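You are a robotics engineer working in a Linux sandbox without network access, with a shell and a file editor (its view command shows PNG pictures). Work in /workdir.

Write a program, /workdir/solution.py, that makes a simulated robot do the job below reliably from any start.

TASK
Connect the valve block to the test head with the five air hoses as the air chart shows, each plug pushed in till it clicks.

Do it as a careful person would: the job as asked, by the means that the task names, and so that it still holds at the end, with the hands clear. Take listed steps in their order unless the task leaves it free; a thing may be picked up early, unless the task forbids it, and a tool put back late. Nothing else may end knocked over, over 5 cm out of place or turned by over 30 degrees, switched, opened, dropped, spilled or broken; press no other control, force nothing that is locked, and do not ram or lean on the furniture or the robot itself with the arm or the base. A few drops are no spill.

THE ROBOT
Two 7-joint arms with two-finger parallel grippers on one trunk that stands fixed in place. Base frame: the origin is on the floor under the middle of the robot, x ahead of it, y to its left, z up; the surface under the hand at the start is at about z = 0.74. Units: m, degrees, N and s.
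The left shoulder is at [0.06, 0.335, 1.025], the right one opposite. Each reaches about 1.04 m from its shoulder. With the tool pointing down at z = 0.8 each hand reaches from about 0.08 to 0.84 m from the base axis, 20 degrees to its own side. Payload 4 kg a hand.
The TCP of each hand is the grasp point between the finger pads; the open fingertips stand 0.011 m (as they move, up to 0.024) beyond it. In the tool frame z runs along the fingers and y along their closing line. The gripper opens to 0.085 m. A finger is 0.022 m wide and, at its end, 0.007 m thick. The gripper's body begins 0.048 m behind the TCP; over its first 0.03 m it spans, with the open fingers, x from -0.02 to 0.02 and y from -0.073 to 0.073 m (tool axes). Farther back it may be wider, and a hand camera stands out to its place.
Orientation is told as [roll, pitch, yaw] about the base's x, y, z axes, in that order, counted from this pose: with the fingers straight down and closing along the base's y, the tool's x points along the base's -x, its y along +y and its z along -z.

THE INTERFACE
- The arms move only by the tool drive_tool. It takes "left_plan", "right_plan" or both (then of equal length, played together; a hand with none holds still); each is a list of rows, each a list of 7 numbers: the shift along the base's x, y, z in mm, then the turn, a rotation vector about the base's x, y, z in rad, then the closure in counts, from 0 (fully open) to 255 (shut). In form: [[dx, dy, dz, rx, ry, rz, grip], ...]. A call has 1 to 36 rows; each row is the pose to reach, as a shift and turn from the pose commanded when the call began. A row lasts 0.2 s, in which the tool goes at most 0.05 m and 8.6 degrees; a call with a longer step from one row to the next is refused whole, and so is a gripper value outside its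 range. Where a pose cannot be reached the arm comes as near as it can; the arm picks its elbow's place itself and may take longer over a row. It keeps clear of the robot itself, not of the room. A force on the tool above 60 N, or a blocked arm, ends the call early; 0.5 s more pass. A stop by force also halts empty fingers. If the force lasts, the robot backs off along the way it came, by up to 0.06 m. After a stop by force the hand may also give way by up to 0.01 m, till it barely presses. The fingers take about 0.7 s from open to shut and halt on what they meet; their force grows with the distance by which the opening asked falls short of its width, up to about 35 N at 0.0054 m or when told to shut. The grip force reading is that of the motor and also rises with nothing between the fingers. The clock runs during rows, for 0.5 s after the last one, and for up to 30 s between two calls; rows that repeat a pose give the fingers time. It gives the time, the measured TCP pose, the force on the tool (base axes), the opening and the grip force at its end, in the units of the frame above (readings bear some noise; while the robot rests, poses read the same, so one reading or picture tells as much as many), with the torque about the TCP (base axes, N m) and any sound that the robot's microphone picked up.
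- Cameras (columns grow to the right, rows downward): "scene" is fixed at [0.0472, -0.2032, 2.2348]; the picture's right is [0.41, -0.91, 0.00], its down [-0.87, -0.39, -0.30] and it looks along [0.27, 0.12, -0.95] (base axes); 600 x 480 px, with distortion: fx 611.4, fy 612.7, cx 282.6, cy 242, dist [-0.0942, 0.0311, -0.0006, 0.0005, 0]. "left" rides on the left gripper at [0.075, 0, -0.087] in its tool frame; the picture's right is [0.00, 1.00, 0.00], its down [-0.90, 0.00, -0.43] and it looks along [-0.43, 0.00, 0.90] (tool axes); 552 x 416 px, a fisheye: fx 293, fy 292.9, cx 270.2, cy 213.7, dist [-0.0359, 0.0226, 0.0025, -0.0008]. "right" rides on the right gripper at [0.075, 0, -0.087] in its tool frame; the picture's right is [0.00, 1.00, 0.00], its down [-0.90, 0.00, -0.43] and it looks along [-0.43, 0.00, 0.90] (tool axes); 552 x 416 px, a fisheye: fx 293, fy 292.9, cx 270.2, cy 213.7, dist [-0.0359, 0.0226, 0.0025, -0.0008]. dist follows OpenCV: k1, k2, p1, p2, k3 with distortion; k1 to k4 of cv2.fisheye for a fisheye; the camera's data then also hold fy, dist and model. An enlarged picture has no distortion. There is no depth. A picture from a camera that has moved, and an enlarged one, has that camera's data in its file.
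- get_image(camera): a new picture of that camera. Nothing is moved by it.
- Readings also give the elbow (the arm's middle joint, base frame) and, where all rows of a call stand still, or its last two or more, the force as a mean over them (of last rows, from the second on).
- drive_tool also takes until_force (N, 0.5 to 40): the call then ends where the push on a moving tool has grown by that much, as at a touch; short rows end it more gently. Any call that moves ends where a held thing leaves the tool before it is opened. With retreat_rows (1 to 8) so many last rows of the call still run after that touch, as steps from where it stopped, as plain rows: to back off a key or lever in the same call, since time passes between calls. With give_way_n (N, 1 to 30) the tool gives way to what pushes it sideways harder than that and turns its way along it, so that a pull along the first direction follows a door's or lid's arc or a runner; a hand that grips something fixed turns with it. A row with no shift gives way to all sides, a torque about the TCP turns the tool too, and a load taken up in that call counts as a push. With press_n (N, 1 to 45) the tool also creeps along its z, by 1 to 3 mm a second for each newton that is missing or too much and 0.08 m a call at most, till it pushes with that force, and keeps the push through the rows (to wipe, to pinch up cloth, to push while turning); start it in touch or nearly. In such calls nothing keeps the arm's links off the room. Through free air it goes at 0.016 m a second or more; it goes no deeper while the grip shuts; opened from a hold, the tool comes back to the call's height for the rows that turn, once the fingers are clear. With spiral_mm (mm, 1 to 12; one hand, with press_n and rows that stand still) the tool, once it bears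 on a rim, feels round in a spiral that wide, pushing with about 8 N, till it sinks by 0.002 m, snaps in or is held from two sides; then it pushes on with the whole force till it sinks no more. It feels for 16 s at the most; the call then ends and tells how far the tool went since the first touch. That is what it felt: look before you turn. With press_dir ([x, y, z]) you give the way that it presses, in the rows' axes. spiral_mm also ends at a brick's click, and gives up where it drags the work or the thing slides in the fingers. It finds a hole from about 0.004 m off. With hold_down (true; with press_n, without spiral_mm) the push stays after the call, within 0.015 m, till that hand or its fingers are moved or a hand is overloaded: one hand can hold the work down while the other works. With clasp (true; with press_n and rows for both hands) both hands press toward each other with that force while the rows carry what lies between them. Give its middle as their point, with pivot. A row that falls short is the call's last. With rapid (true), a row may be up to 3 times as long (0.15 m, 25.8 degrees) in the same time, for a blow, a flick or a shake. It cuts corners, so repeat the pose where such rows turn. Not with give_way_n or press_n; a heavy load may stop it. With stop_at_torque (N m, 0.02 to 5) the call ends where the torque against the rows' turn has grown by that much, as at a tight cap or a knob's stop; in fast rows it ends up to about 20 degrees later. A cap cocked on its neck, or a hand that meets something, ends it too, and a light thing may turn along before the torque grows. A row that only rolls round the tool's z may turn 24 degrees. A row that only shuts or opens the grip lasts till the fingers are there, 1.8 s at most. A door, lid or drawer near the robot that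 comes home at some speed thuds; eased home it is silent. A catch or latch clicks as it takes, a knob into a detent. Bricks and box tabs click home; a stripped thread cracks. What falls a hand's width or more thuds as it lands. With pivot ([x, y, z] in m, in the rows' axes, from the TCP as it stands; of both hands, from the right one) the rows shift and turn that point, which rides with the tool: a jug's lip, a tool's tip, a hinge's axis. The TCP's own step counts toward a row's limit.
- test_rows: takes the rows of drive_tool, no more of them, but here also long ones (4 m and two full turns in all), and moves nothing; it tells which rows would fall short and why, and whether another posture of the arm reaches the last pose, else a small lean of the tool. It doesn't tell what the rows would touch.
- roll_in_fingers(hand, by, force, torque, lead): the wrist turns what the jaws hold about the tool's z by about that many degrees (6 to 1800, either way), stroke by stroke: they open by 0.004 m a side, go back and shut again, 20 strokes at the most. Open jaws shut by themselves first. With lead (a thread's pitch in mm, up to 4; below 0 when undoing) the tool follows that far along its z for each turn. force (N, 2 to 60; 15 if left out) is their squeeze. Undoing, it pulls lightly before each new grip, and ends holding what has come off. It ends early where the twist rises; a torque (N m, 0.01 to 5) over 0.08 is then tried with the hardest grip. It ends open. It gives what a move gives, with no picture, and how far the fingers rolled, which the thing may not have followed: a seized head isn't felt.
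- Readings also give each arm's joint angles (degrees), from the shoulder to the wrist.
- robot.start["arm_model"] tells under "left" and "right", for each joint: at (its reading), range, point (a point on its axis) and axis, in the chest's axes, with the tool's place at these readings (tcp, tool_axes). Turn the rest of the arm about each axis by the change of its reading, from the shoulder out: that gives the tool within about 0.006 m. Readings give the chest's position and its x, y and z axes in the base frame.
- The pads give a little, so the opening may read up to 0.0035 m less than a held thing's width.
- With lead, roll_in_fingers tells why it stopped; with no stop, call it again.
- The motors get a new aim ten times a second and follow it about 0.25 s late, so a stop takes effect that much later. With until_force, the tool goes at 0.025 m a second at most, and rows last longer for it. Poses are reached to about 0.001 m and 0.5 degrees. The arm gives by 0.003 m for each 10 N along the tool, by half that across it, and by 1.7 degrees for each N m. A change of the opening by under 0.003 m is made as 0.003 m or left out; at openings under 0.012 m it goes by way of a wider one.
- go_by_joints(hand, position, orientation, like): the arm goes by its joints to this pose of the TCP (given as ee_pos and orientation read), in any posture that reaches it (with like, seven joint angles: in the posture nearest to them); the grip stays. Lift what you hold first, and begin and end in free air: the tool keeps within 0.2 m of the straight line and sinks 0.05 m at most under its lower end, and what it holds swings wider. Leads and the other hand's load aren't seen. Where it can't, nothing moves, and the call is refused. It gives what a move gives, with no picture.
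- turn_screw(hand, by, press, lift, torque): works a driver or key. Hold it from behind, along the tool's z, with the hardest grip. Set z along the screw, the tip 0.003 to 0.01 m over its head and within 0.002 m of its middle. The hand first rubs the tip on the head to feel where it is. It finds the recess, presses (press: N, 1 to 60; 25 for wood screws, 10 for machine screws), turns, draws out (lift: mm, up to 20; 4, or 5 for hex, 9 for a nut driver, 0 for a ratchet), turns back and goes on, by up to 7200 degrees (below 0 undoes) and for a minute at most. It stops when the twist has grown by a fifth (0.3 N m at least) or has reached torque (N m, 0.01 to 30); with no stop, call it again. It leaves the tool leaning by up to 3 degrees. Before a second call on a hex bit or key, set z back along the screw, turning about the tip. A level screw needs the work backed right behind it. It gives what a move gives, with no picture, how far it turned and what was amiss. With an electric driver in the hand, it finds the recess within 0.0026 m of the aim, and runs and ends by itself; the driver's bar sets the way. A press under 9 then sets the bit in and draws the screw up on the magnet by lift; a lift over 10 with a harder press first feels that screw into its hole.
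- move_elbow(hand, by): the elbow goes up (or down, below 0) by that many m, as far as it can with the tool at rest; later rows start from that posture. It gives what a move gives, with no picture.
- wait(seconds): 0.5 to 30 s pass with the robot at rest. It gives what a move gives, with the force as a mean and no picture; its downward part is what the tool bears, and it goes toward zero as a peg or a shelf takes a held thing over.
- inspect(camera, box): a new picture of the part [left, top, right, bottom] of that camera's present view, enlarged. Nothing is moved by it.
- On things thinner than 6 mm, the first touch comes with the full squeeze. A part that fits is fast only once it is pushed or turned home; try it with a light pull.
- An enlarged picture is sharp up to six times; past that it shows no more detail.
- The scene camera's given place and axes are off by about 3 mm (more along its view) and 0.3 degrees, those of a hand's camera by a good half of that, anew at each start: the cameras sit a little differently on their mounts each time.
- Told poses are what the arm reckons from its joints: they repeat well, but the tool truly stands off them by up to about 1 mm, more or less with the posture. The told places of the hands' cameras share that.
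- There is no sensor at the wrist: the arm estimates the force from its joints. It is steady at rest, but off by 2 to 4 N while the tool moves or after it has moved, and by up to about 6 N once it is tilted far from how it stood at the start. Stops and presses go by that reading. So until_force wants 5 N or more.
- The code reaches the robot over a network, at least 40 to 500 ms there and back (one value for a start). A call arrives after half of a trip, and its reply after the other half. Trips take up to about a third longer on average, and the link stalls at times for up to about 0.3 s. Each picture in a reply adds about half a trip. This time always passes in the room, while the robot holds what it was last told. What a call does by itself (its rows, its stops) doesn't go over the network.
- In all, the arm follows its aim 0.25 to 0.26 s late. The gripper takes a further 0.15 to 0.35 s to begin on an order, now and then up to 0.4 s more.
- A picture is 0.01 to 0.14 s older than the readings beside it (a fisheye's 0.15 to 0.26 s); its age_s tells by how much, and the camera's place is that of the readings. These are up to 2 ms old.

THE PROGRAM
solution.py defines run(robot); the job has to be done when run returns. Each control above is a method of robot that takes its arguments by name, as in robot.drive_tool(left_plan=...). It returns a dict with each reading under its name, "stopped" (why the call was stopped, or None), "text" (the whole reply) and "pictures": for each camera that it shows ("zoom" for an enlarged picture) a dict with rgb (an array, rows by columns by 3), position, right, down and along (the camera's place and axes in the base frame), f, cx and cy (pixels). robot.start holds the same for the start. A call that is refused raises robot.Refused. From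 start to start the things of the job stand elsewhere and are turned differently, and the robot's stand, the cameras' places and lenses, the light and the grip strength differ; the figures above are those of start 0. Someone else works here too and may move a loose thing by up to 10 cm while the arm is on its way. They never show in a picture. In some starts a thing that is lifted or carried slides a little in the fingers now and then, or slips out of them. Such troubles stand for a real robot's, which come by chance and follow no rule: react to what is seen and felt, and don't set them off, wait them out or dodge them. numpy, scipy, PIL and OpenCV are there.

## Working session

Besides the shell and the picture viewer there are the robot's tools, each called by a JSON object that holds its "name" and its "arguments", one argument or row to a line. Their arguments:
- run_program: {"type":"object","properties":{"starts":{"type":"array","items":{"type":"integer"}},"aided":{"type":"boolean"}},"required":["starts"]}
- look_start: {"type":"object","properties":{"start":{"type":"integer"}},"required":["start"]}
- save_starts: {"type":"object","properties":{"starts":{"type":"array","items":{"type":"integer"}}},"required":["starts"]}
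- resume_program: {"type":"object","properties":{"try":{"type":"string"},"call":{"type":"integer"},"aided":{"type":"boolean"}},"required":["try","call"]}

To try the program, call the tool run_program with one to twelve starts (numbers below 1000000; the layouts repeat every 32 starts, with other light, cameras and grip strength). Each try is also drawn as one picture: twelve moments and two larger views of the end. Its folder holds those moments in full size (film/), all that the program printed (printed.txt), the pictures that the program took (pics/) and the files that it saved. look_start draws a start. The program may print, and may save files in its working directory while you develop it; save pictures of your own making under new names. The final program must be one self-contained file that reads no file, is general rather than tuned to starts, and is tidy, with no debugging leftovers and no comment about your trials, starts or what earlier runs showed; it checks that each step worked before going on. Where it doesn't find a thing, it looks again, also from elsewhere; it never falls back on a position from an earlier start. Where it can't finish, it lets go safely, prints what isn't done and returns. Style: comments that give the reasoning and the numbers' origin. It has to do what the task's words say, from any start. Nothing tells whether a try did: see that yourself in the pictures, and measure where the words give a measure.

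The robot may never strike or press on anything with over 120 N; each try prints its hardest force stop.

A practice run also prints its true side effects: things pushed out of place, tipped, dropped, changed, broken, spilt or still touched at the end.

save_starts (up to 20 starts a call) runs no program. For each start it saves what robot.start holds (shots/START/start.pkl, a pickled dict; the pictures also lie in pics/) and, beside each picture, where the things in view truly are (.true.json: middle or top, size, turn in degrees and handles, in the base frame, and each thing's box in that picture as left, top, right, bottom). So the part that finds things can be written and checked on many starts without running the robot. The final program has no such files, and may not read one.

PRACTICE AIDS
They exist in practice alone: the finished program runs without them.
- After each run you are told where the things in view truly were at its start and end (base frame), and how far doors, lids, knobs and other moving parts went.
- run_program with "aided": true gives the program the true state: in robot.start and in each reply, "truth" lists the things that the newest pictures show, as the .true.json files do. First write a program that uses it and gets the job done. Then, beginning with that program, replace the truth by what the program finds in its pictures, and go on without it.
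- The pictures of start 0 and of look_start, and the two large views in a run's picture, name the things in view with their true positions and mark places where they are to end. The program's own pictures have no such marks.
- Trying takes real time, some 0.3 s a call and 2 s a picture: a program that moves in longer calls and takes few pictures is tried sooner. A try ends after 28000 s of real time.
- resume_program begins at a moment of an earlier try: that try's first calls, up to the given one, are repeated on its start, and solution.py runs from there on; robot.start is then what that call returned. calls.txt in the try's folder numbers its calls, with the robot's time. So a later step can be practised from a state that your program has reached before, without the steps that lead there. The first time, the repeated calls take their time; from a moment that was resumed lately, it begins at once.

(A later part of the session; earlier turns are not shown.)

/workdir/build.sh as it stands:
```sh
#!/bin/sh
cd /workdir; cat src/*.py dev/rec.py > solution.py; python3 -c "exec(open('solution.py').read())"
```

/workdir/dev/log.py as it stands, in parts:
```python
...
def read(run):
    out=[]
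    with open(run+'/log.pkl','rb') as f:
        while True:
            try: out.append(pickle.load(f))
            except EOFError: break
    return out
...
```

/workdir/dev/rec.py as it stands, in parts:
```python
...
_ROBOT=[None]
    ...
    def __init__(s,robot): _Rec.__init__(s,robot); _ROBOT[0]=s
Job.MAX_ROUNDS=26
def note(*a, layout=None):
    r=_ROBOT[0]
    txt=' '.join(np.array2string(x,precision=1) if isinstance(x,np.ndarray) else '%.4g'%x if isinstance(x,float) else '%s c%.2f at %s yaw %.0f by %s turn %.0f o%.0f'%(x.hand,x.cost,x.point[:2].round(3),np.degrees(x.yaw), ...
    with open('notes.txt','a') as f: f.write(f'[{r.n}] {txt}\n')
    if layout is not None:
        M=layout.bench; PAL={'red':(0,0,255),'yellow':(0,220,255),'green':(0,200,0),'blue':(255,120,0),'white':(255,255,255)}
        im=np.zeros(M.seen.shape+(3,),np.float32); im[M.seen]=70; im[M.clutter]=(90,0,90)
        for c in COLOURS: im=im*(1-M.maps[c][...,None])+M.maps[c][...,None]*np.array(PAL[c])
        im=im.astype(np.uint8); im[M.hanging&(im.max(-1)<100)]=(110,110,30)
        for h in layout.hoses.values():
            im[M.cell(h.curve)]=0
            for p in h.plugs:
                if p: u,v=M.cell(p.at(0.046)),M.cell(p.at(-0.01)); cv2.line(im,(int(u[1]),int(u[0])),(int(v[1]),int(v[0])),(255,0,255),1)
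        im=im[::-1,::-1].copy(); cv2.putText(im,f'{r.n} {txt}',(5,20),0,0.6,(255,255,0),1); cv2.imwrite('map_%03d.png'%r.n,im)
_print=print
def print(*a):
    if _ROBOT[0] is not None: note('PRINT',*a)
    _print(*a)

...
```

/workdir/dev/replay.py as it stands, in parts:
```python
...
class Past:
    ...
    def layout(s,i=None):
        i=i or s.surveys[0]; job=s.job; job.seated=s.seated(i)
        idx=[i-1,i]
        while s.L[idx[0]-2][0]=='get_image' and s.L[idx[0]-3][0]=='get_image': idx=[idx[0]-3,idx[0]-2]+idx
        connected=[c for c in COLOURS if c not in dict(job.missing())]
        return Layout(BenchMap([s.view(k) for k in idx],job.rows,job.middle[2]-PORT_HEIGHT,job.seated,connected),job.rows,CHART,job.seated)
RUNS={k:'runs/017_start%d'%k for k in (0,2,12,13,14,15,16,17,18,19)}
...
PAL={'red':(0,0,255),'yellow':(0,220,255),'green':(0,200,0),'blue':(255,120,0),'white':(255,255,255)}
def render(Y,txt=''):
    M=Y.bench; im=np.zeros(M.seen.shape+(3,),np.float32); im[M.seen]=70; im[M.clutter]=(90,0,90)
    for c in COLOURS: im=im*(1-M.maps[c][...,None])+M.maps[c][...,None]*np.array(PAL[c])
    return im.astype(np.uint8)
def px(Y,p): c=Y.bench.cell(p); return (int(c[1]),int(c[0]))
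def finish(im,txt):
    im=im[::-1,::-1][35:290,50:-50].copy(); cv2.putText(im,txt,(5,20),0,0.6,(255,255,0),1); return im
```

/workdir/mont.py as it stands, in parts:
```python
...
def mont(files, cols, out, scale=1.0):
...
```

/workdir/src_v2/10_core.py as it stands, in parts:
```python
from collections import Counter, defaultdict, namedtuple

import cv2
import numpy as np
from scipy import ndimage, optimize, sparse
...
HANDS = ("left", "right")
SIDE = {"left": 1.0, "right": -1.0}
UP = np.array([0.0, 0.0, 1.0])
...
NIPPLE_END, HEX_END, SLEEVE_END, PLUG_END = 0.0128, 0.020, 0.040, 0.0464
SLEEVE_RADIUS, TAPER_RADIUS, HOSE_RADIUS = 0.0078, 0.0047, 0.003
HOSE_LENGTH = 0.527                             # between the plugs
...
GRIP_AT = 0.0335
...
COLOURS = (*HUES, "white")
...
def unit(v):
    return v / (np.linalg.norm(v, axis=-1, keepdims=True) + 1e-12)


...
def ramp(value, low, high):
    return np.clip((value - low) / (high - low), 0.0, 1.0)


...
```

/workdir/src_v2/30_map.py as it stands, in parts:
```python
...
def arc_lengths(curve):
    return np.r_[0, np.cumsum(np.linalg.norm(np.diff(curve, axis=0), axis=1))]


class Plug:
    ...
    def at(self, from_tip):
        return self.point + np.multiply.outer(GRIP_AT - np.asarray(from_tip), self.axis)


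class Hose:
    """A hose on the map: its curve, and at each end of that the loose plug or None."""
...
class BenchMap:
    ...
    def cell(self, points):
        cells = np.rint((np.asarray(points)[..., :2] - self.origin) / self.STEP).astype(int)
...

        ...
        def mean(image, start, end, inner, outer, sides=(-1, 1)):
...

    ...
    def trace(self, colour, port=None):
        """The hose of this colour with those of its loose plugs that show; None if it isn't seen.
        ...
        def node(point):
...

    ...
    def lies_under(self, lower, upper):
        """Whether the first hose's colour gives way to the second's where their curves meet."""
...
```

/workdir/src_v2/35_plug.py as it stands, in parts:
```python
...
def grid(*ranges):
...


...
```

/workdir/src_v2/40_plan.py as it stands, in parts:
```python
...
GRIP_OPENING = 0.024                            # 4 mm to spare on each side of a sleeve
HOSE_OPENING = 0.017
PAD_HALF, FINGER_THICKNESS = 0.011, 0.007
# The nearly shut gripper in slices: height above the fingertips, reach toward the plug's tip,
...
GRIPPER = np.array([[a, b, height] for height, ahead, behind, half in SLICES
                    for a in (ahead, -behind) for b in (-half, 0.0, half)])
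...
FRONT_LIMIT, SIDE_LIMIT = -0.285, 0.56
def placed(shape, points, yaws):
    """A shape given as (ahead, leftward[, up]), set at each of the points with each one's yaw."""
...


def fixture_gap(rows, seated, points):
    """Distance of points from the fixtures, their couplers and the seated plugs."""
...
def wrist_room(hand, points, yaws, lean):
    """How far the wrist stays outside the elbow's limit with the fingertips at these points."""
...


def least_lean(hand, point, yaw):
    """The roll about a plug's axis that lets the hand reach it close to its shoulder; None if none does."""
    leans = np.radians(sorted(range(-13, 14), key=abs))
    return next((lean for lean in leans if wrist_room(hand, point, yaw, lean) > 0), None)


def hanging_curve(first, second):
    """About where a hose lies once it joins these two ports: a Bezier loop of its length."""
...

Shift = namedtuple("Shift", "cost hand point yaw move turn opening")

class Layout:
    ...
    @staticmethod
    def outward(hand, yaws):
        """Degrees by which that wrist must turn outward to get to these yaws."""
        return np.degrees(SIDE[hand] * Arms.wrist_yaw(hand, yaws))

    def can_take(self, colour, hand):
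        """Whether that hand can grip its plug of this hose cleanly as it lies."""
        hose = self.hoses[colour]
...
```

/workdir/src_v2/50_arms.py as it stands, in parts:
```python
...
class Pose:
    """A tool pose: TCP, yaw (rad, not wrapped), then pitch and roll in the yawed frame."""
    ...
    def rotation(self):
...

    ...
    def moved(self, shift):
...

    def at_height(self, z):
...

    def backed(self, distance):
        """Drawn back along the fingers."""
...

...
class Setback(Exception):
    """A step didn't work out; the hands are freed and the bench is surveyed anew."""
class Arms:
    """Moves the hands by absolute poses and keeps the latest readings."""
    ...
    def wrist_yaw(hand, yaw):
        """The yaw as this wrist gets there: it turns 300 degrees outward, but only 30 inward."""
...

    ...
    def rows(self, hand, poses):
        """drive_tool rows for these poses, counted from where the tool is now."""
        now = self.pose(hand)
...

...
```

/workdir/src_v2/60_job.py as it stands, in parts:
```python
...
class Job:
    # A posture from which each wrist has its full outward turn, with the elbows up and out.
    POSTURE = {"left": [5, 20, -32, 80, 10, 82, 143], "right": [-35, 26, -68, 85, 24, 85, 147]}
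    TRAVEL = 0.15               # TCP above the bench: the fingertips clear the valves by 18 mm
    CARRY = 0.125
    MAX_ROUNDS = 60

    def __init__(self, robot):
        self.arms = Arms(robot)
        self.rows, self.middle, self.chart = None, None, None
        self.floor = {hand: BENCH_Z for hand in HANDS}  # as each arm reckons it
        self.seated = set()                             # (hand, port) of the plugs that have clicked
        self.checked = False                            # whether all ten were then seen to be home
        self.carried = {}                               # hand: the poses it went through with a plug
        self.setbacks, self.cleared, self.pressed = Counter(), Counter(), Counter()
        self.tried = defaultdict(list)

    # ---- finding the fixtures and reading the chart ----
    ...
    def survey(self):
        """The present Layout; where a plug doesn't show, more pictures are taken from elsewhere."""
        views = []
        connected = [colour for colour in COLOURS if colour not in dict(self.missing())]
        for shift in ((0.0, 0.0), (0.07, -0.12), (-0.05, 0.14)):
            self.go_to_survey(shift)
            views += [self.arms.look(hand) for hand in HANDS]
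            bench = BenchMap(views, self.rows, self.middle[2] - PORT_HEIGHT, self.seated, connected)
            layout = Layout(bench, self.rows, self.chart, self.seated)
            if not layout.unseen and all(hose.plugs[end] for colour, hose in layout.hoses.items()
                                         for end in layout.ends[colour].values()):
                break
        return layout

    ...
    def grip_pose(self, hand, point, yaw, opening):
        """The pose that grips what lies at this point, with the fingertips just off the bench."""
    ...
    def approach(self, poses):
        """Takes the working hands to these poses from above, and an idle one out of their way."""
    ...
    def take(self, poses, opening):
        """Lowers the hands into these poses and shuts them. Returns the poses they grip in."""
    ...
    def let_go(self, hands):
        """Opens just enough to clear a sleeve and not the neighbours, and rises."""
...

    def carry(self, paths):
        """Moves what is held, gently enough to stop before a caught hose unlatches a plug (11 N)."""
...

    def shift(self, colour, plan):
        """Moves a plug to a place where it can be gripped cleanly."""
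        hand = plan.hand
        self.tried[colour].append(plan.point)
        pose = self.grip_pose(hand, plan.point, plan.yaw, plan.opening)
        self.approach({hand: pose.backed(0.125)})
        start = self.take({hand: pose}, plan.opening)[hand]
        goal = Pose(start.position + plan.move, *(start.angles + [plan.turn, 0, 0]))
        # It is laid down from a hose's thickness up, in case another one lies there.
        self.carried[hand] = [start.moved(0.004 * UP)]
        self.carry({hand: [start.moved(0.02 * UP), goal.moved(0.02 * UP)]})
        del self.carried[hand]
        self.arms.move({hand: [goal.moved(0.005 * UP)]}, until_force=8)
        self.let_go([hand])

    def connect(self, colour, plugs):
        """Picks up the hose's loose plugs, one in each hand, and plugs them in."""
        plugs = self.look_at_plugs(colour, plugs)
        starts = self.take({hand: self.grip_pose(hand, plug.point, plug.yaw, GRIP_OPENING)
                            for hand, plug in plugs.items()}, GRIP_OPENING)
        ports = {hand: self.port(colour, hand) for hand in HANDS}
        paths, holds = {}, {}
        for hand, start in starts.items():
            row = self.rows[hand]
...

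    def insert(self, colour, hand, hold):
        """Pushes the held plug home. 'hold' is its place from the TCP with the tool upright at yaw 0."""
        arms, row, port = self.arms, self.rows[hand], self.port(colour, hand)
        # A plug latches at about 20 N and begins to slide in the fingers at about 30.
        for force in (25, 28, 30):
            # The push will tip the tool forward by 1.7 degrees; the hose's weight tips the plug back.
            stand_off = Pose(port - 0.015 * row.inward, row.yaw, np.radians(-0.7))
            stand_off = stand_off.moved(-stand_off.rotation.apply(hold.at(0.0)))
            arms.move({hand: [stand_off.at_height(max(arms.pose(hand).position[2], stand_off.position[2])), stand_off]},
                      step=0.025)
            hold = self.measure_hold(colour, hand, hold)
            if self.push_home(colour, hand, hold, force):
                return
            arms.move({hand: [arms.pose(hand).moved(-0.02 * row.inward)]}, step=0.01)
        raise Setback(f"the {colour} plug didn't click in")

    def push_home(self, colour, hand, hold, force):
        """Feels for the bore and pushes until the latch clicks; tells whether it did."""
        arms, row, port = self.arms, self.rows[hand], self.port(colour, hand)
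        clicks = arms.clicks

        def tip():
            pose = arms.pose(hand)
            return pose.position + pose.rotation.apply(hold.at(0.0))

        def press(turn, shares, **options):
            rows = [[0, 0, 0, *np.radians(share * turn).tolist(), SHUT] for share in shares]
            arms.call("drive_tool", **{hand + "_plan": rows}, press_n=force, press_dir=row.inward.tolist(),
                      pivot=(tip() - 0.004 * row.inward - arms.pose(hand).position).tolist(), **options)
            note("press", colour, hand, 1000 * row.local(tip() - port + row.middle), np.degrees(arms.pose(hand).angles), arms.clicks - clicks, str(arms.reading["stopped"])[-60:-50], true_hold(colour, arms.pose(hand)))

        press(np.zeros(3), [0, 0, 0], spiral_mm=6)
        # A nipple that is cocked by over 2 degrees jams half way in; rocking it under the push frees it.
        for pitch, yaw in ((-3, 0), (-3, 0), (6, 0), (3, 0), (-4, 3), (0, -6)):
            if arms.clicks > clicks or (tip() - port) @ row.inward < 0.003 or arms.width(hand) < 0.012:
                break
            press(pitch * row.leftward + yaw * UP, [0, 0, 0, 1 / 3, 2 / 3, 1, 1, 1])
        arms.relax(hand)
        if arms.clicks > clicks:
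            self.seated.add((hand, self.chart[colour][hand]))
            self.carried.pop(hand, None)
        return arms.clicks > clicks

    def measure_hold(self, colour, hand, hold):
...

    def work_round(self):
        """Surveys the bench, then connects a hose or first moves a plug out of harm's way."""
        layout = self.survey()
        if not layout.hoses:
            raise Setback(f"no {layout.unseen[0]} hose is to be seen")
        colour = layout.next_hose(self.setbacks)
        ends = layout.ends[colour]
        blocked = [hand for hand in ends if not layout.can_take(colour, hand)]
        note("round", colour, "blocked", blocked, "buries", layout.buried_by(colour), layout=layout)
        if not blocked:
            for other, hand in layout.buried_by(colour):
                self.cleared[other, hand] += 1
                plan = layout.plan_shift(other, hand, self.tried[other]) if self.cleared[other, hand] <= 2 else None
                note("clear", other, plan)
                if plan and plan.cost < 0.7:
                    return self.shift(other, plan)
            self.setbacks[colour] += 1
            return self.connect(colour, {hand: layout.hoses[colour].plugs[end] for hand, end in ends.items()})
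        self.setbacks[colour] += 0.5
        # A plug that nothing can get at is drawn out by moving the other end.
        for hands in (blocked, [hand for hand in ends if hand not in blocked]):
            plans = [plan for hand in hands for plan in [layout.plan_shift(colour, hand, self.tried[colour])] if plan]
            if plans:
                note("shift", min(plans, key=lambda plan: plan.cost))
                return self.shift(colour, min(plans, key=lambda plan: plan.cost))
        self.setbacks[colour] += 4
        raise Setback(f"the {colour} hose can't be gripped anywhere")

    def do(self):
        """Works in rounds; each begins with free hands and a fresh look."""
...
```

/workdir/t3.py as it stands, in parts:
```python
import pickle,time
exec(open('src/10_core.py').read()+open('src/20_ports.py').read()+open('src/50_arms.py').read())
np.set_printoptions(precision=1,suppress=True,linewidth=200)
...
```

```bash
cd /workdir && python3 - <<'E'
p='src/40_plan.py'; s=open(p).read()
head=s[:s.index('Shift = namedtuple')]
new='''# ======================================================================== how a hose follows a hand

# A hose with its plugs is taken as a springy chain that rubs on the bench; places are x + iy.
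# Its stiffness (m^2) and friction (per m), in units of a plug's friction, are fitted to pictures
# of moved hoses, which the chain then foretells to about 1 cm.
LINKS, STIFFNESS, HOSE_FRICTION = 14, 0.03, 4.0
RAISED = 0.15                                   # this much on each side of a lifting hand rubs less
END = {"left": 0, "right": -1}


def flat(points):
    return np.asarray(points)[..., 0] + 1j * np.asarray(points)[..., 1]


def settle(chains, friction, held=(), places=None):
    """Where the chains come to rest when their held nodes go to these places.

    It is the least sum of bending energy and friction work, found by reweighted least squares.
    """
    lengths, aims = abs(np.diff(chains)), chains.copy()
    aims[:, held] = places
    state = np.column_stack([chains[:, 0].real, chains[:, 0].imag, np.unwrap(np.angle(np.diff(chains)))])
    bends = np.diff(np.eye(LINKS + 2)[2:], axis=0)
    spring, behind = STIFFNESS / lengths.mean() * bends.T @ bends, np.tri(LINKS + 1, LINKS, -1)
    for creep in (0.01, 0.004, 0.002, 0.001, 0.0005, None):
        links = lengths * np.exp(1j * state[:, 2:])
        nodes = flat(state)[:, None] + links @ behind.T
        if creep is None:
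            return nodes
        weights = friction / np.maximum(abs(nodes - aims), creep)
        weights[:, held] = 1e5
        slopes = np.concatenate([np.broadcast_to([1, 1j], (*nodes.shape, 2)), 1j * links[:, None] * behind], -1)
        weighted = (slopes.conj() * weights[..., None]).transpose(0, 2, 1)
        pull = (weighted @ (nodes - aims)[..., None]).real + (state @ spring)[..., None]
        state = state - np.linalg.solve((weighted @ slopes).real + spring, pull)[..., 0]


def beside(chains, points):
    """For each chain and point: the signed distance (NaN beyond the ends), and the nearest node."""
    nearest = abs(points[:, None] - chains[:, None]).argmin(-1)
    way = np.take_along_axis(np.gradient(chains, axis=-1), nearest, -1)
    local = (points - np.take_along_axis(chains, nearest, -1)) / way * abs(way)
    beyond = ((nearest == 0) & (local.real < -0.03)) | ((nearest == LINKS) & (local.real > 0.03))
    return np.where(beyond, np.nan, local.imag), nearest


# ======================================================================== what to do next

Grip = namedtuple("Grip", "cost hand point yaw lean opening")
Shift = namedtuple("Shift", "gain colour grip move turn outcome")


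def lacking(room, doubt):
    """How likely (0 to 1) there is no room, when it is known to within this doubt."""
    return ramp(room, doubt, -0.5 * doubt)


class Layout:
    """One survey of the bench, what is in the way there, and what would clear it.

    A connected hose hangs as a loop that fences in what lies under it, so plugs that are hard to
    get at are best moved before that. The measure is 'trouble': about 1 for each plug that can't
    be taken at its turn, in the best order of connecting.
    """

    def __init__(self, bench, rows, chart, seated):
        self.bench, self.rows, self.seated = bench, rows, seated
        self.floor = bench.z - 0.006
        self.loops, self.hoses, self.plugs, self.chains, self.unseen, self.connected = {}, {}, {}, {}, [], []
        for colour, ports in chart.items():
            places = {hand: rows[hand].ports[ports[hand]] for hand in HANDS}
            self.loops[colour] = hanging_curve(*places.values())
            fixed = {hand: place for hand, place in places.items() if (hand, ports[hand]) in seated}
            if len(fixed) == 2:
                self.connected.append(colour)
            elif hose := bench.trace(colour, *fixed.values()):
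                self.add(hose, fixed)
            else:
                self.unseen.append(colour)
        self.loose = list(self.hoses)
        self.rooms = {colour: self.distances(bench.maps[colour] > 0.5) for colour in self.loose}
        self.hanging_room = self.distances(bench.hanging | (sum(bench.maps[c] for c in self.unseen) > 0.5))
        self.clutter_room = self.distances(bench.clutter)
        self.under = {(a, b): a != b and bench.lies_under(self.hoses[a], self.hoses[b])
                      for a in self.loose for b in self.loose}
        self.orders = np.array(list(permutations(range(len(self.loose)))))
        self.costs = np.zeros((len(self.loose),) * 2)
        for k, colour in enumerate(self.loose):
            self.costs[k], self.costs[:, k] = (c[0] for c in self.costs_of(colour, self.chains[colour][None], 0.0))

    def add(self, hose, fixed):
        """Notes a traced hose, whose seated end (if any) is its last, from its left end to its right."""
        if "left" in fixed or (not fixed and hose.curve[-1, 1] > hose.curve[0, 1]):
            hose = Hose(hose.colour, hose.curve[::-1], hose.plugs[::-1])
        plugs = {hand: hose.plugs[END[hand]] for hand in HANDS if hand not in fixed}
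        ends = {hand: flat(place) - (GRIP_AT - NIPPLE_END) for hand, place in fixed.items()}
        hidden = max(HOSE_LENGTH - arc_lengths(hose.curve)[-1], 0) / max(list(plugs.values()).count(None), 1)
        for hand, plug in plugs.items():
            # A hidden plug lies straight on from where its hose is last seen.
            curve = hose.curve[::int(SIDE[hand])]
            ends[hand] = flat(plug.point if plug else curve[0] + (hidden + PLUG_END - GRIP_AT) * unit(curve[0] - curve[10]))
        line = np.r_[ends["left"], flat(hose.curve), ends["right"]]
        run = np.r_[0, np.cumsum(abs(np.diff(line)))]
        self.chains[hose.colour] = np.interp(np.linspace(0, run[-1], LINKS + 1), run, line)
        self.hoses[hose.colour], self.plugs[hose.colour] = hose, plugs

    # ---- room for the hands ----

    def distances(self, taken):
        """Each cell's distance from those that are taken, or from the map's far edge."""
        return ndimage.distance_transform_edt(np.pad(~taken[:-1], ((0, 1), (0, 0)))) * self.bench.STEP

    def on_bench(self, places):
        return np.stack([np.real(places), np.imag(places), np.full(np.shape(places), self.floor)], -1)

    def finger_room(self, distances, places, yaws, opening=GRIP_OPENING):
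        """Least distance (by that map) from where the fingers come down and close, less a millimetre."""
        inner = SLEEVE_RADIUS if opening == GRIP_OPENING else HOSE_RADIUS
        across = np.linspace(inner + 0.002, opening / 2 + FINGER_THICKNESS, 4)
        shape = grid(np.linspace(-PAD_HALF, PAD_HALF, 5), np.r_[-across, across])
        distances = distances[self.bench.cell(placed(shape, self.on_bench(places), yaws))]
        # Below zero it counts how much of the footprint is taken, to tell bad from worse.
        return distances.min(-1) - 0.001 - 0.01 * np.mean(distances == 0, -1)

    def body_room(self, places, yaws):
        """Least distance, less 4 mm, of the gripper from fixtures and other bulky things."""
        points = self.on_bench(places)
        gap = fixture_gap(self.rows, self.seated, placed(GRIPPER, points, yaws)).min(-1)
        behind = self.bench.middle[0] + 0.02 - points[..., 0]       # chart and bin stand behind the ports
        return np.minimum(np.minimum(gap, behind), self.clutter_room[self.bench.cell(points)] - 0.05) - 0.004

    def loop_gap(self, colour, places):
        """How far places lie outside the loop that this hose makes once connected; below 0 inside."""
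        loop = flat(self.loops[colour][::4])
        nearest = loop[abs(places[..., None] - loop).argmin(-1)]
        return np.copysign(abs(places - nearest), ((places - nearest) / (nearest - loop.mean())).real)

    def plug_rooms(self, colour, hand, chains):
        """For that plug with its hose lying as these chains: its places and yaws, the room that
        the fixtures, the loops and the arm's limits leave, and the room from each loose hose."""
        end, plug = END[hand], self.plugs[colour][hand]
        places, now = chains[:, end], self.chains[colour]
        yaws = np.angle(places - chains[:, end + int(SIDE[hand])])
        if plug:
            yaws += plug.yaw - np.angle(now[end] - now[end + int(SIDE[hand])])
        points = self.on_bench(places)
        rooms = [self.body_room(places, yaws), self.finger_room(self.hanging_room, places, yaws),
                 np.maximum(*(wrist_room(hand, points, yaws, lean) for lean in (-MOST_LEAN, MOST_LEAN))),
                 0.001 * (110 - abs(outward(hand, yaws) - 90))]
        if plug is None:
            rooms.append(abs(places - now[end]) - 0.04)
        if len(self.plugs[colour]) == 2:                            # both hands work at once
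            rooms.append((chains[:, 0] - chains[:, -1]).imag - 0.27)
        return places, yaws, np.min(rooms, 0), {other: self.finger_room(distances, places, yaws)
                                                for other, distances in self.rooms.items() if other != colour}

    def can_take(self, colour):
        """Whether this hose's loose plugs can be gripped cleanly as they lie."""
        rooms = [self.plug_rooms(colour, hand, self.chains[colour][None])[2:] for hand in self.plugs[colour]]
        return all(min([own, *others.values()]) > 0 for own, others in rooms)

    # ---- the order of connecting ----

    def costs_of(self, colour, chains, travel):
        """With this hose lying as each of the chains (after a hand's travel): the trouble if it is
        connected before each loose hose, and if after it. Its own place holds what no order helps."""
        k = self.loose.index(colour)
        before, after = np.zeros((2, len(chains), len(self.loose)))
        others = [(j, other) for j, other in enumerate(self.loose) if j != k]
        for hand in self.plugs[colour]:
            places, yaws, own, rooms = self.plug_rooms(colour, hand, chains)
            doubt = 0.001 + 0.03 * travel + 0.12 * abs(places - self.chains[colour][END[hand]])
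            # The deeper a plug lies in front of a fixture, the more moves it takes to get it out.
            offset = places - flat(self.bench.middle)
            depth = np.clip(np.minimum(offset.real + 0.07, 0.29 - abs(offset.imag)), 0, 0.1)
            before[:, k] += lacking(own, doubt) * (1 + 4 * depth)
            for other in self.connected:
                before[:, k] += 0.15 * lacking(self.loop_gap(other, places), doubt)
            for j, other in others:
                before[:, j] += 0.8 * lacking(rooms[other], doubt)
                # Loops hang within 15 mm of their forecast, and the fingers need 15 more.
                after[:, j] += 0.7 * lacking(self.loop_gap(other, places) - 0.025, doubt + 0.015)
        after[:, k] = before[:, k]
        # Points 5 mm apart along the hose and its plugs, with its radius there.
        shares = np.linspace(-0.75, LINKS + 0.75, 125)
        link = np.clip(shares.astype(int), 0, LINKS - 1)
        line = chains[:, link] + (shares - link) * np.diff(chains)[:, link]
        radius = np.where(abs(shares - LINKS / 2) > LINKS / 2 - 0.3, SLEEVE_RADIUS, HOSE_RADIUS)
        for j, other in others:
            # A hose that is drawn from under another one takes that along; all else equal, far ones go first.
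            nearer = self.chains[other].real.mean() - chains.real.mean(-1)
            before[:, j] += 0.4 * self.under[colour, other] + 0.3 * np.maximum(nearer, 0)
            after[:, j] += 0.4 * self.under[other, colour] + 0.3 * np.maximum(-nearer, 0)
            for hand in self.plugs[other]:
                place, yaw, _, rooms = self.plug_rooms(other, hand, self.chains[other][None])
                before[:, j] += 0.7 * lacking(self.loop_gap(colour, place) - 0.025, 0.016)
                local = (line - place) * np.exp(-1j * yaw)
                room = np.maximum(abs(local.real) - PAD_HALF, abs(local.imag) - GRIP_OPENING / 2 - FINGER_THICKNESS)
                room = (room - radius).min(-1) - 0.001 if np.any(travel) else rooms[colour]
                after[:, j] += 0.8 * lacking(room, 0.001 + 0.08 * travel)
        return before, after

    def troubles(self, costs):
        """The trouble of each order, given the costs of each hose going before each other one."""
        turn = np.argsort(self.orders)
        return np.einsum("...ab,oab->...o", costs, turn[:, :, None] <= turn[:, None])

    def next_hose(self, setbacks):
        """The hose that is best connected now; None if none can be taken."""
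        troubles = self.troubles(self.costs)
        ready = [(troubles[self.orders[:, 0] == k].min() + 0.15 * setbacks[colour] + len(self.plugs[colour]), colour)
                 for k, colour in enumerate(self.loose) if self.can_take(colour)]
        return min(ready)[1] if ready else None

    # ---- moving a hose aside ----

    def grips(self, colour, tried):
        """The best place to grip each link of this hose. Places listed in 'tried' count as worse."""
        chain, curve = self.chains[colour], flat(self.hoses[colour].curve)
        taken = np.min([self.hanging_room, *(room for other, room in self.rooms.items() if other != colour)], 0)
        options = [(flat(plug.point), plug.yaw, GRIP_OPENING) for plug in self.plugs[colour].values() if plug]
        options += [(curve[i], np.angle(curve[i + 4] - curve[i - 4]), HOSE_OPENING) for i in range(6, len(curve) - 6, 2)]
        best = {}
        for place, along, opening in options:
            link, point = int(abs(chain[1:] + chain[:-1] - 2 * place).argmin()), self.on_bench(place)
            hand = HANDS[2 * link >= LINKS]
            room = self.finger_room(taken, place, along, opening)
            # Fingers that stand on a neighbour still reach a plug, but not a thin hose.
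            cost = (0.15 * ramp(room, 0.004, 0.0) + (60 if opening == GRIP_OPENING else 300) * max(-room, 0)
                    + 0.5 * (self.bench.maps[colour][self.bench.cell(point)] < 0.5)
                    + 0.3 * sum(abs(place - other) < 0.02 for other in tried))
            for yaw in sorted((along, along + np.pi), key=lambda y: abs(outward(hand, y) - 90)):
                lean = least_lean(hand, point, yaw)
                if lean is None or (lean and opening == HOSE_OPENING) or abs(outward(hand, yaw) - 132) > 152:
                    continue
                if self.body_room(place, yaw) > 0 and (link not in best or cost < best[link].cost):
                    best[link] = Grip(cost, hand, point, yaw, lean, opening)
        return best

    def swept(self, colour, chains, place):
        """The area (m^2) through which this hose, lifted at that place, would push other hoses."""
        now, area = self.chains[colour], np.zeros(len(chains))
        for other in self.loose:
            if other != colour and not self.under[other, colour]:   # it rides over those below it
                (start,), (nearest,) = beside(now[None], self.chains[other])
                pushed = -beside(chains, self.chains[other])[0] * np.sign(start) + 2 * HOSE_RADIUS
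                low = 1.0 if self.under[colour, other] else ramp(abs(now[nearest] - place), 0.03, RAISED)
                area += np.nansum(np.maximum(pushed, 0) * low, -1) * HOSE_LENGTH / LINKS
        return area

    def shifts(self, colour, link, grip):
        """Tries straight moves from this grip in steps of 2 cm, and returns the best as a Shift."""
        now, hand, place = self.chains[colour], grip.hand, flat(grip.point)
        bearings = np.radians([0, 15, 30, 55, 90, 125, 150, 165])
        bearings, rates = grid(np.r_[bearings, bearings + np.pi], np.radians([-4, 0, 4])).T
        steps = np.arange(1, 12)[:, None]
        moves, turns = 0.02 * steps * np.exp(1j * (grip.yaw + bearings)), steps * rates
        friction = np.r_[1.0, np.full(LINKS - 1, HOSE_FRICTION * HOSE_LENGTH / LINKS), 1.0]
        anchors = [END[side] for side in HANDS if side not in self.plugs[colour]]
        friction[anchors] = 1000.0
        lifted, held = friction * np.clip(abs(now - place) / RAISED, 0.05, 1.0) ** 2, [link, link + 1]
        chains, outcomes = np.tile(now, (len(rates), 1)), []
        for move, turn in zip(moves, turns):
            chains = settle(chains, lifted, held, (place + move)[:, None] + np.outer(np.exp(1j * turn), now[held] - place))
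            outcomes.append(settle(chains, friction))
        outcomes = np.array(outcomes)

        points, yaws = self.on_bench(place + moves), grip.yaw + turns
        # Fingers that cross a connected hose drag it along and pull its plug out.
        clearance = min(0.022, self.hanging_room[self.bench.cell(grip.point)] - 0.003)
        allowed = ((self.body_room(place + moves, yaws) > -0.001) & (self.hanging_room[self.bench.cell(points)] > clearance)
                   & (wrist_room(hand, points, yaws, grip.lean) > -0.002) & (SIDE[hand] * (points - self.bench.middle)[..., 1] > -0.2)
                   & (abs(outward(hand, grip.yaw) + SIDE[hand] * np.degrees(turns) - 132) < 152))
        for anchor in anchors:
            allowed &= abs(place + moves - now[anchor]) < abs(anchor % (LINKS + 1) - link) * HOSE_LENGTH / LINKS - 0.04
        offsets, start = outcomes - flat(self.bench.middle), now - flat(self.bench.middle)
        allowed &= np.all((offsets.real > np.minimum(FRONT_LIMIT, start.real - 0.005))
                          & (abs(offsets.imag) < np.maximum(SIDE_LIMIT, abs(start.imag) + 0.005)), -1)
        # A plug that slides on the bench shoves what it runs into, or is turned aside by it.
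        bumps = np.zeros(moves.shape)
        for end in (END[side] for side in self.plugs[colour]):
            if abs(now[end] - place) > 0.05:
                path = np.concatenate([np.full((1, len(rates)), now[end]), outcomes[..., end]])
                tips = self.on_bench(path + np.diff(path, axis=0, prepend=path[:1]) / -2)
                for other in self.rooms.keys() - {colour}:
                    near = self.rooms[other][self.bench.cell(tips)] < 0.01
                    bumps += (0.1 if self.under[other, colour] else 0.25) * np.maximum.accumulate(near[1:] & ~near[:-1])
                bumps += 0.25 * np.maximum.accumulate(fixture_gap(self.rows, self.seated, tips[1:] + 0.005 * UP) < 0.015)
        allowed = np.logical_and.accumulate(allowed)
        if not allowed.any():
            return None
        moves, turns, outcomes = moves[allowed], turns[allowed], outcomes[allowed]
        k, costs = self.loose.index(colour), np.tile(self.costs, (len(moves), 1, 1))
        costs[:, k], costs[:, :, k] = self.costs_of(colour, outcomes, abs(moves))
        gains = (self.troubles(self.costs).min() - self.troubles(costs).min(-1)
                 - grip.cost - 0.6 * abs(moves) - bumps[allowed] - 150 * self.swept(colour, outcomes, place))
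        best = gains.argmax()
        return Shift(gains[best], colour, grip, self.on_bench(moves[best]) * [1, 1, 0], turns[best], outcomes[best])

    def best_shift(self, tried):
        """The Shift that lessens the trouble most for its risk; None if nothing can be moved."""
        # Only hoses that have a part in the best order's trouble are worth moving.
        turn = np.argsort(self.orders[self.troubles(self.costs).argmin()])
        costs = self.costs * (turn[:, None] <= turn)
        parts = np.maximum(costs.max(0), costs.max(1))
        shifts = [self.shifts(colour, link, grip) for colour, part in zip(self.loose, parts) if part > 0.25
                  for link, grip in self.grips(colour, tried[colour]).items()]
        return max(filter(None, shifts), key=lambda shift: shift.gain, default=None)
'''
head=head.replace('''def least_lean(hand, point, yaw):''','''def outward(hand, yaws):
    """Degrees by which that wrist must turn outward to get to these yaws; it has -20 to 284."""
    return np.degrees(SIDE[hand] * Arms.wrist_yaw(hand, yaws))


def least_lean(hand, point, yaw):''').replace('''    leans = np.radians(sorted(range(-13, 14), key=abs))''','''    leans = sorted(np.linspace(-MOST_LEAN, MOST_LEAN, 27), key=abs)''').replace('''PAD_HALF, FINGER''','''MOST_LEAN = np.radians(13)                      # with more, the upper pad misses a sleeve's middle
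PAD_HALF, FINGER''')
open(p,'w').write(head+new)
p='src/10_core.py'; s=open(p).read()
s=s.replace("namedtuple\n\nimport cv2","namedtuple\nfrom itertools import permutations\n\nimport cv2"); open(p,'w').write(s)
E
python3 --version
cat > t17.py <<'E'
exec(open('dev/replay.py').read())
import time
ims=[]
jobs=[(a.split(':')[0],int(a.split(':')[1])) if ':' in a else (RUNS[int(a)],None) for a in sys.argv[1:]] or [(RUNS[k],None) for k in sorted(RUNS)]
for d,i in jobs:
    P=Past(d); Y=P.layout(i); im=render(Y); t=time.time()
    s=Y.best_shift(defaultdict(list)); T=Y.troubles(Y.costs); n=Y.next_hose(Counter())
    txt='%s T%.2f %s next %s'%(d.split('start')[1],T.min(),''.join(Y.loose[k][0] for k in Y.orders[T.argmin()]),n)
    if s:
        txt+=' gain %.2f'%s.gain
        pts=np.array([px(Y,Y.on_bench(z)) for z in s.outcome]); cv2.polylines(im,[pts],False,PAL[s.colour],1)
        for e in (0,-1): cv2.circle(im,tuple(map(int,pts[e])),6,PAL[s.colour],1)
        cv2.arrowedLine(im,px(Y,s.grip.point),px(Y,s.grip.point+s.move),(255,0,255),2)
    print('%.1fs'%(time.time()-t),end=' '); ims.append(finish(im,txt))
mont(ims,3,'view/a.png',0.8)
E
time python3 t17.py
```

```text
Python 3.13.15
3.5s 1.4s 3.3s 0.3s 4.0s 5.1s 3.4s 1.4s 0.0s 1.8s 2.8s 2.0s 2.6s 0.3s 2.2s 4.0s 3.0s 2.4s 3.0s 
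real	1m34.362s
user	1m28.809s
sys	0m4.089s
```

View /workdir/view/a.png

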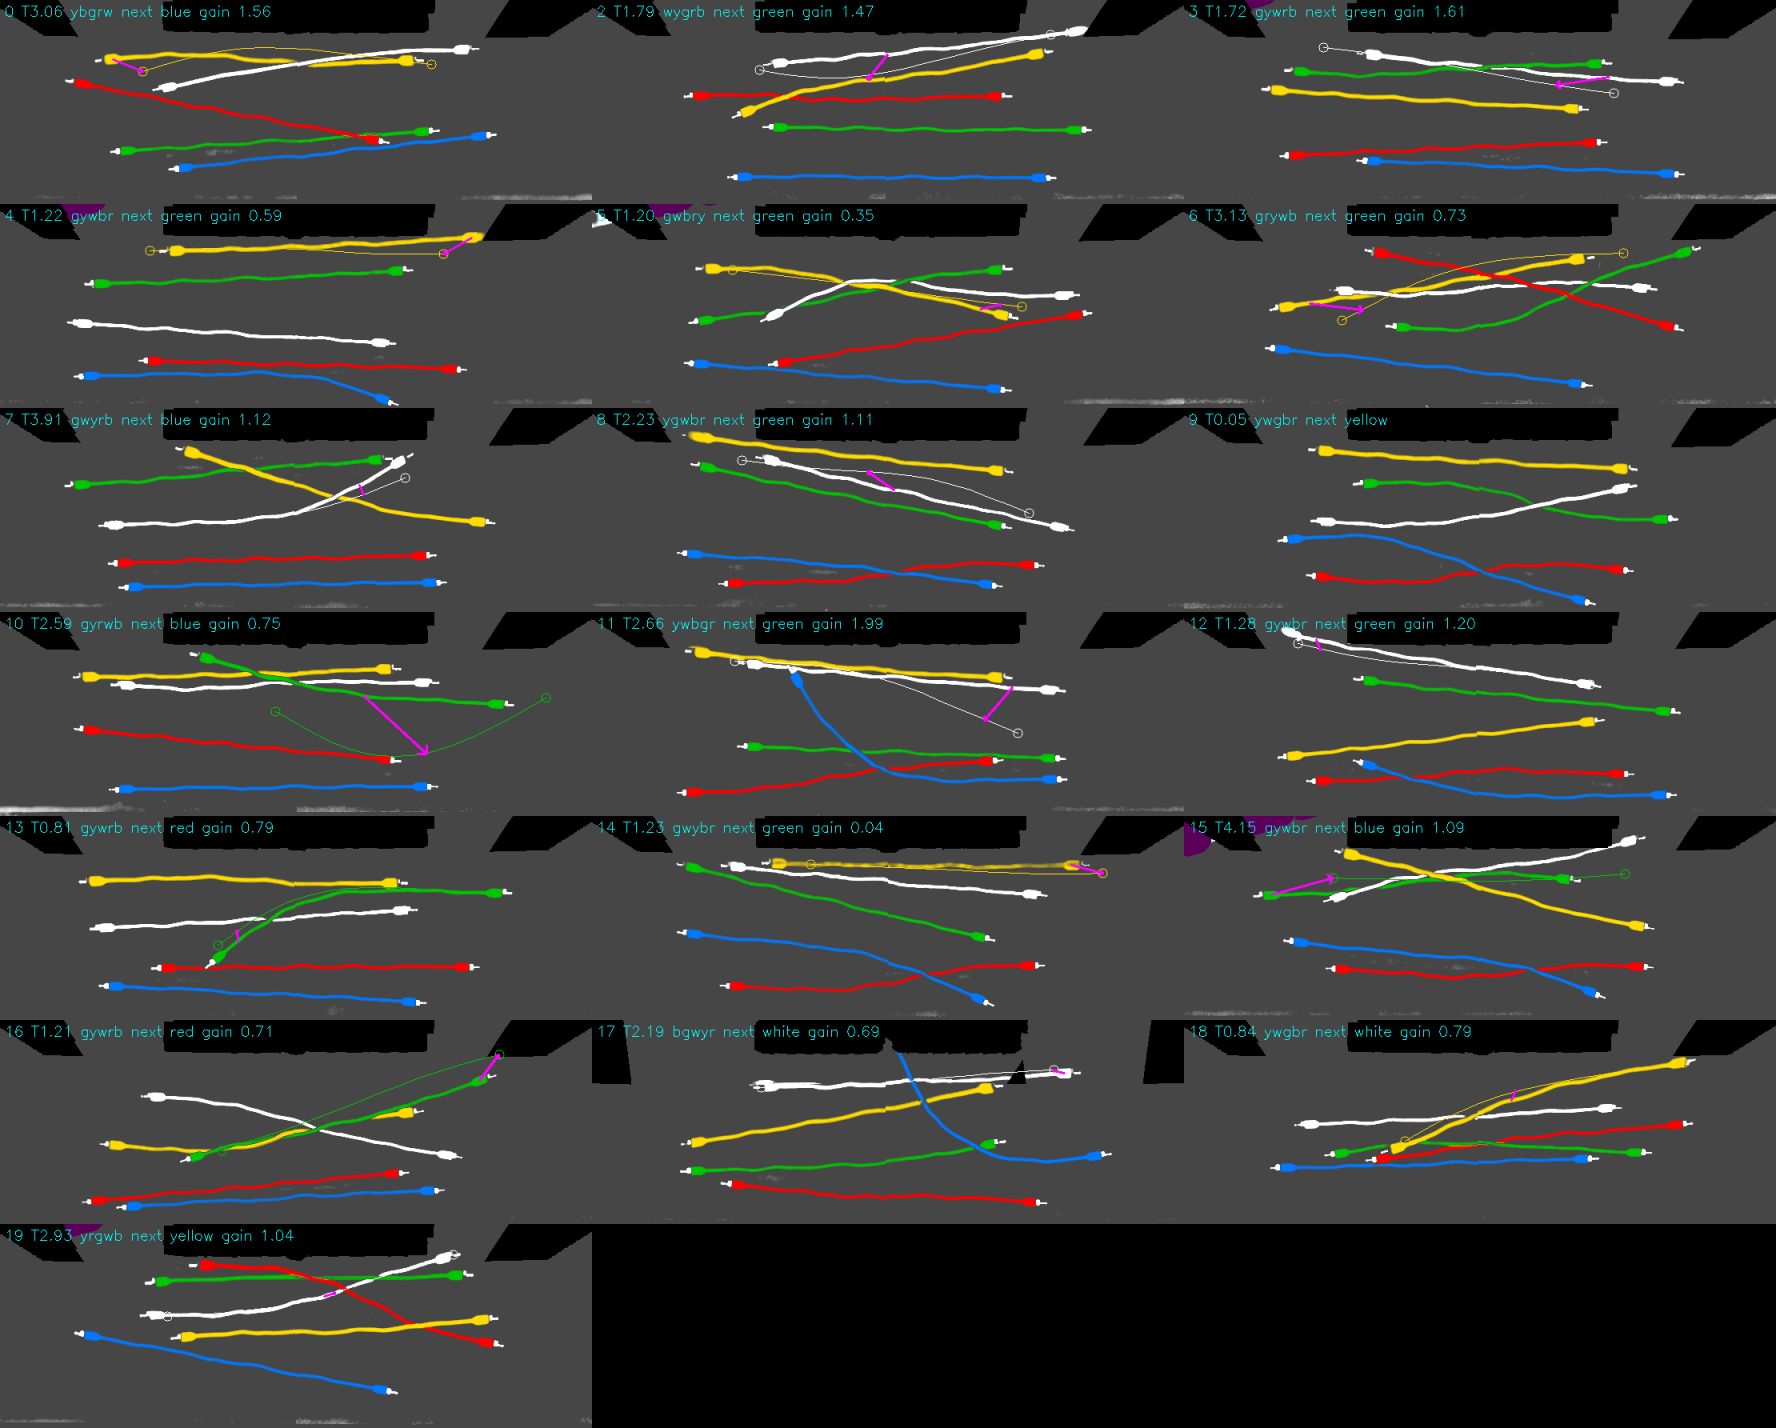

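```bash
cd /workdir && python3 - <<'E'
p='src/40_plan.py'; s=open(p).read()
s=s.replace("def shifts(self, colour, link, grip):","def shifts(self, colour, link, grip, caution):")
s=s.replace('''        gains = (self.troubles(self.costs).min() - self.troubles(costs).min(-1)
                 - grip.cost - 0.6 * abs(moves) - bumps[allowed] - 150 * self.swept(colour, outcomes, place))
''','''        risks = 0.6 * abs(moves) + bumps[allowed] + 150 * self.swept(colour, outcomes, place)
        gains = self.troubles(self.costs).min() - self.troubles(costs).min(-1) - grip.cost - caution * risks
''')
s=s.replace("def best_shift(self, tried):","def best_shift(self, tried, caution=1.0):").replace("self.shifts(colour, link, grip) for","self.shifts(colour, link, grip, caution) for")
open(p,'w').write(s)

p='src/60_job.py'; s=open(p).read()
s=s.replace("CARRY = 0.125","CARRY = 0.11                # with a plug: they clear the seated ones by 26 mm")
s=s.replace('''        self.setbacks, self.cleared, self.pressed = Counter(), Counter(), Counter()
        self.tried = defaultdict(list)
''','''        self.attempts, self.pressed = Counter(), Counter()
        self.tried = defaultdict(list)                  # colour: where its hose was gripped to be moved
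        self.shifts = 0                                 # since the last hose was connected
''')
s=s.replace('''            if not layout.unseen and all(hose.plugs[end] for colour, hose in layout.hoses.items()
                                         for end in layout.ends[colour].values()):
''','''            if not layout.unseen and all(None not in plugs.values() for plugs in layout.plugs.values()):
''')
a,b=s.index("    def shift(self"),s.index("    def connect(")
s=s[:a]+'''    def shift(self, shift):
        """Moves a hose a little, lifted over its neighbours, so that the plugs can be gripped cleanly."""
        grip, hand = shift.grip, shift.grip.hand
        self.shifts += 1
        self.tried[shift.colour].append(flat(grip.point))
        pose = self.grip_pose(hand, grip.point, grip.yaw, grip.opening)
        self.approach({hand: pose.backed(0.125)})
        start = self.take({hand: pose}, grip.opening)[hand]
        goal = Pose(start.position + shift.move, *(start.angles + [shift.turn, 0, 0]))
        # It is laid down from a hose's thickness up, in case another one lies there.
        self.carried[hand] = [start.moved(0.004 * UP)]
        self.carry({hand: [start.moved(0.025 * UP), goal.moved(0.025 * UP)]})
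        del self.carried[hand]
        self.arms.move({hand: [goal.moved(0.005 * UP)]}, until_force=8)
        self.let_go([hand])

'''+s[b:]
a,b=s.index("    def work_round(self"),s.index("    def do(")
s=s[:a]+'''    def work_round(self):
        """Surveys the bench, then connects a hose or first moves one out of harm's way."""
        layout = self.survey()
        if not layout.hoses:
            raise Setback(f"no {layout.unseen[0]} hose is to be seen")
        colour = layout.next_hose(self.attempts)
        # While no hose can be taken the moves grow bolder; while one can, each must promise more.
        shift = layout.best_shift(self.tried, 1.0 if colour else 0.8 ** self.shifts)
        note("round", colour, layout.troubles(layout.costs).min(), shift, layout=layout, shift=shift)
        if shift and (colour is None or shift.gain > 0.2 + 0.06 * self.shifts):
            self.shift(shift)
        elif colour:
            self.attempts[colour] += 1
            self.connect(colour, layout.plugs[colour])
            self.shifts = 0
        else:
            raise Setback("none of the loose hoses can be gripped")

'''+s[b:]
a,b=s.index("    def insert(self"),s.index("    def push_home(")
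s=s[:a]+'''    def insert(self, colour, hand, hold):
        """Pushes the held plug home. 'hold' is its place from the TCP with the tool upright at yaw 0."""
        arms, row, port = self.arms, self.rows[hand], self.port(colour, hand)

        def stand_off(above):
            # The push will tip the tool forward by 1.7 degrees; the hose's weight tips the plug back.
            tip = Pose(port - 0.015 * row.inward + above * UP, row.yaw, hold.pitch - np.radians(0.7))
            return tip.moved(-tip.rotation.apply(hold.at(0.0)))

        # A plug latches at about 20 N and begins to slide in the fingers at about 30.
        for force in (25, 28, 30):
            # From here the camera sees the steel nipple against the brass coupler.
            pose = stand_off(0.024)
            arms.move({hand: [pose.at_height(max(arms.pose(hand).position[2], pose.position[2])), pose]}, step=0.025)
            hold = self.measure_hold(colour, hand, hold)
            arms.move({hand: [stand_off(0.0)]}, step=0.015)
            if self.push_home(colour, hand, hold, force):
                return
            arms.move({hand: [arms.pose(hand).moved(-0.025 * row.inward)]}, step=0.01)
        raise Setback(f"the {colour} plug didn't click in")

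'''+s[b:]
open(p,'w').write(s)

p='dev/rec.py'; s=open(p).read()
a,b=s.index("def note("),s.index("_print=print")
s=s[:a]+'''def note(*a, layout=None, shift=None):
    r=_ROBOT[0]
    txt=' '.join(np.array2string(x,precision=1) if isinstance(x,np.ndarray) else '%.3g'%x if isinstance(x,float) else 'shift %s %s g%.2f at %s yaw %.0f by %s turn %.0f o%.0f'%(x.colour,x.grip.hand,x.gain,x.grip.point[:2].round(3),np.degrees(x.grip.yaw),x.move[:2].round(3),np.degrees(x.turn),1000*x.grip.opening) if isinstance(x,Shift) else str(x) for x in a)
    with open('notes.txt','a') as f: f.write(f'[{r.n}] {txt}\\n')
    if layout is not None:
        M=layout.bench; PAL={'red':(0,0,255),'yellow':(0,220,255),'green':(0,200,0),'blue':(255,120,0),'white':(255,255,255)}
        im=np.zeros(M.seen.shape+(3,),np.float32); im[M.seen]=70; im[M.clutter]=(90,0,90)
        for c in COLOURS: im=im*(1-M.maps[c][...,None])+M.maps[c][...,None]*np.array(PAL[c])
        im=im.astype(np.uint8); im[M.hanging&(im.max(-1)<100)]=(110,110,30)
        px=lambda p:tuple(int(v) for v in M.cell(p)[::-1])
        for h in layout.hoses.values():
            im[M.cell(h.curve)]=0
            for p in h.plugs:
                if p: cv2.line(im,px(p.at(0.046)),px(p.at(-0.01)),(255,0,255),1)
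        if shift:
            pts=np.array([px(layout.on_bench(z)) for z in shift.outcome]); cv2.polylines(im,[pts],False,PAL[shift.colour],1)
            for e in (0,-1): cv2.circle(im,tuple(map(int,pts[e])),6,PAL[shift.colour],1)
            cv2.arrowedLine(im,px(shift.grip.point),px(shift.grip.point+shift.move),(255,0,255),2)
        im=im[::-1,::-1][35:290,50:-50].copy(); cv2.putText(im,f'{r.n} {txt}'[:48],(5,20),0,0.6,(255,255,0),1); cv2.imwrite('map_%03d.png'%r.n,im)
        _pk.dump((layout.chains,shift and (shift.colour,flat(shift.grip.point),flat(shift.move),shift.turn,shift.grip.opening,shift.outcome)),open('chains_%03d.pkl'%r.n,'wb'))
'''+s[b:]
s=s.replace("Job.MAX_ROUNDS=26","Job.MAX_ROUNDS=34")
open(p,'w').write(s)
E
python3 - <<'E'
import sys; sys.path.insert(0,'/workdir/dev')
from log import *
L=read('/workdir/runs/015_start7')
for i in (124,171,33):
    print([t for t in L[i][2]['truth'] if t['name'].startswith('red' if i>100 else 'blue')])
E
```

```text
[{'name': 'red air hose', 'centre': [0.477, 0.062, 0.766], 'corners': [[0.446, -0.043, 0.756], [0.572, -0.095, 0.783], [0.599, 0.202, 0.792], [0.456, 0.166, 0.767]], 'top_z': 0.792}, {'name': 'red hose plug', 'centre': [0.62, 0.202, 0.792], 'size': [0.018, 0.016, 0.046], 'yaw': 90.0, 'tilt': 90, 'foot_top_z': [0.784, 0.8]}, {'name': 'red hose plug', 'centre': [0.59, -0.095, 0.794], 'size': [0.018, 0.016, 0.046], 'yaw': 96.0, 'tilt': 120, 'foot_top_z': [0.774, 0.814]}]
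[{'name': 'red air hose', 'centre': [0.475, 0.057, 0.77], 'corners': [[0.439, -0.05, 0.764], [0.571, -0.094, 0.791], [0.599, 0.202, 0.792], [0.459, 0.158, 0.764]], 'top_z': 0.792}, {'name': 'red hose plug', 'centre': [0.62, 0.202, 0.792], 'size': [0.018, 0.016, 0.046], 'yaw': 90.0, 'tilt': 90, 'foot_top_z': [0.784, 0.8]}, {'name': 'red hose plug', 'centre': [0.592, -0.094, 0.795], 'size': [0.018, 0.016, 0.046], 'yaw': 90.0, 'tilt': 99, 'foot_top_z': [0.783, 0.806]}]
[{'name': 'blue air hose', 'centre': [0.465, 0.039, 0.766], 'corners': [[0.397, -0.025, 0.75], [0.57, -0.058, 0.792], [0.599, 0.13, 0.792], [0.407, 0.1, 0.749]], 'top_z': 0.792}, {'name': 'blue hose plug', 'centre': [0.62, 0.13, 0.792], 'size': [0.018, 0.016, 0.046], 'yaw': 90.0, 'tilt': 90, 'foot_top_z': [0.784, 0.8]}, {'name': 'blue hose plug', 'centre': [0.591, -0.058, 0.792], 'size': [0.018, 0.016, 0.046], 'yaw': 90.0, 'tilt': 91, 'foot_top_z': [0.783, 0.8]}]
```

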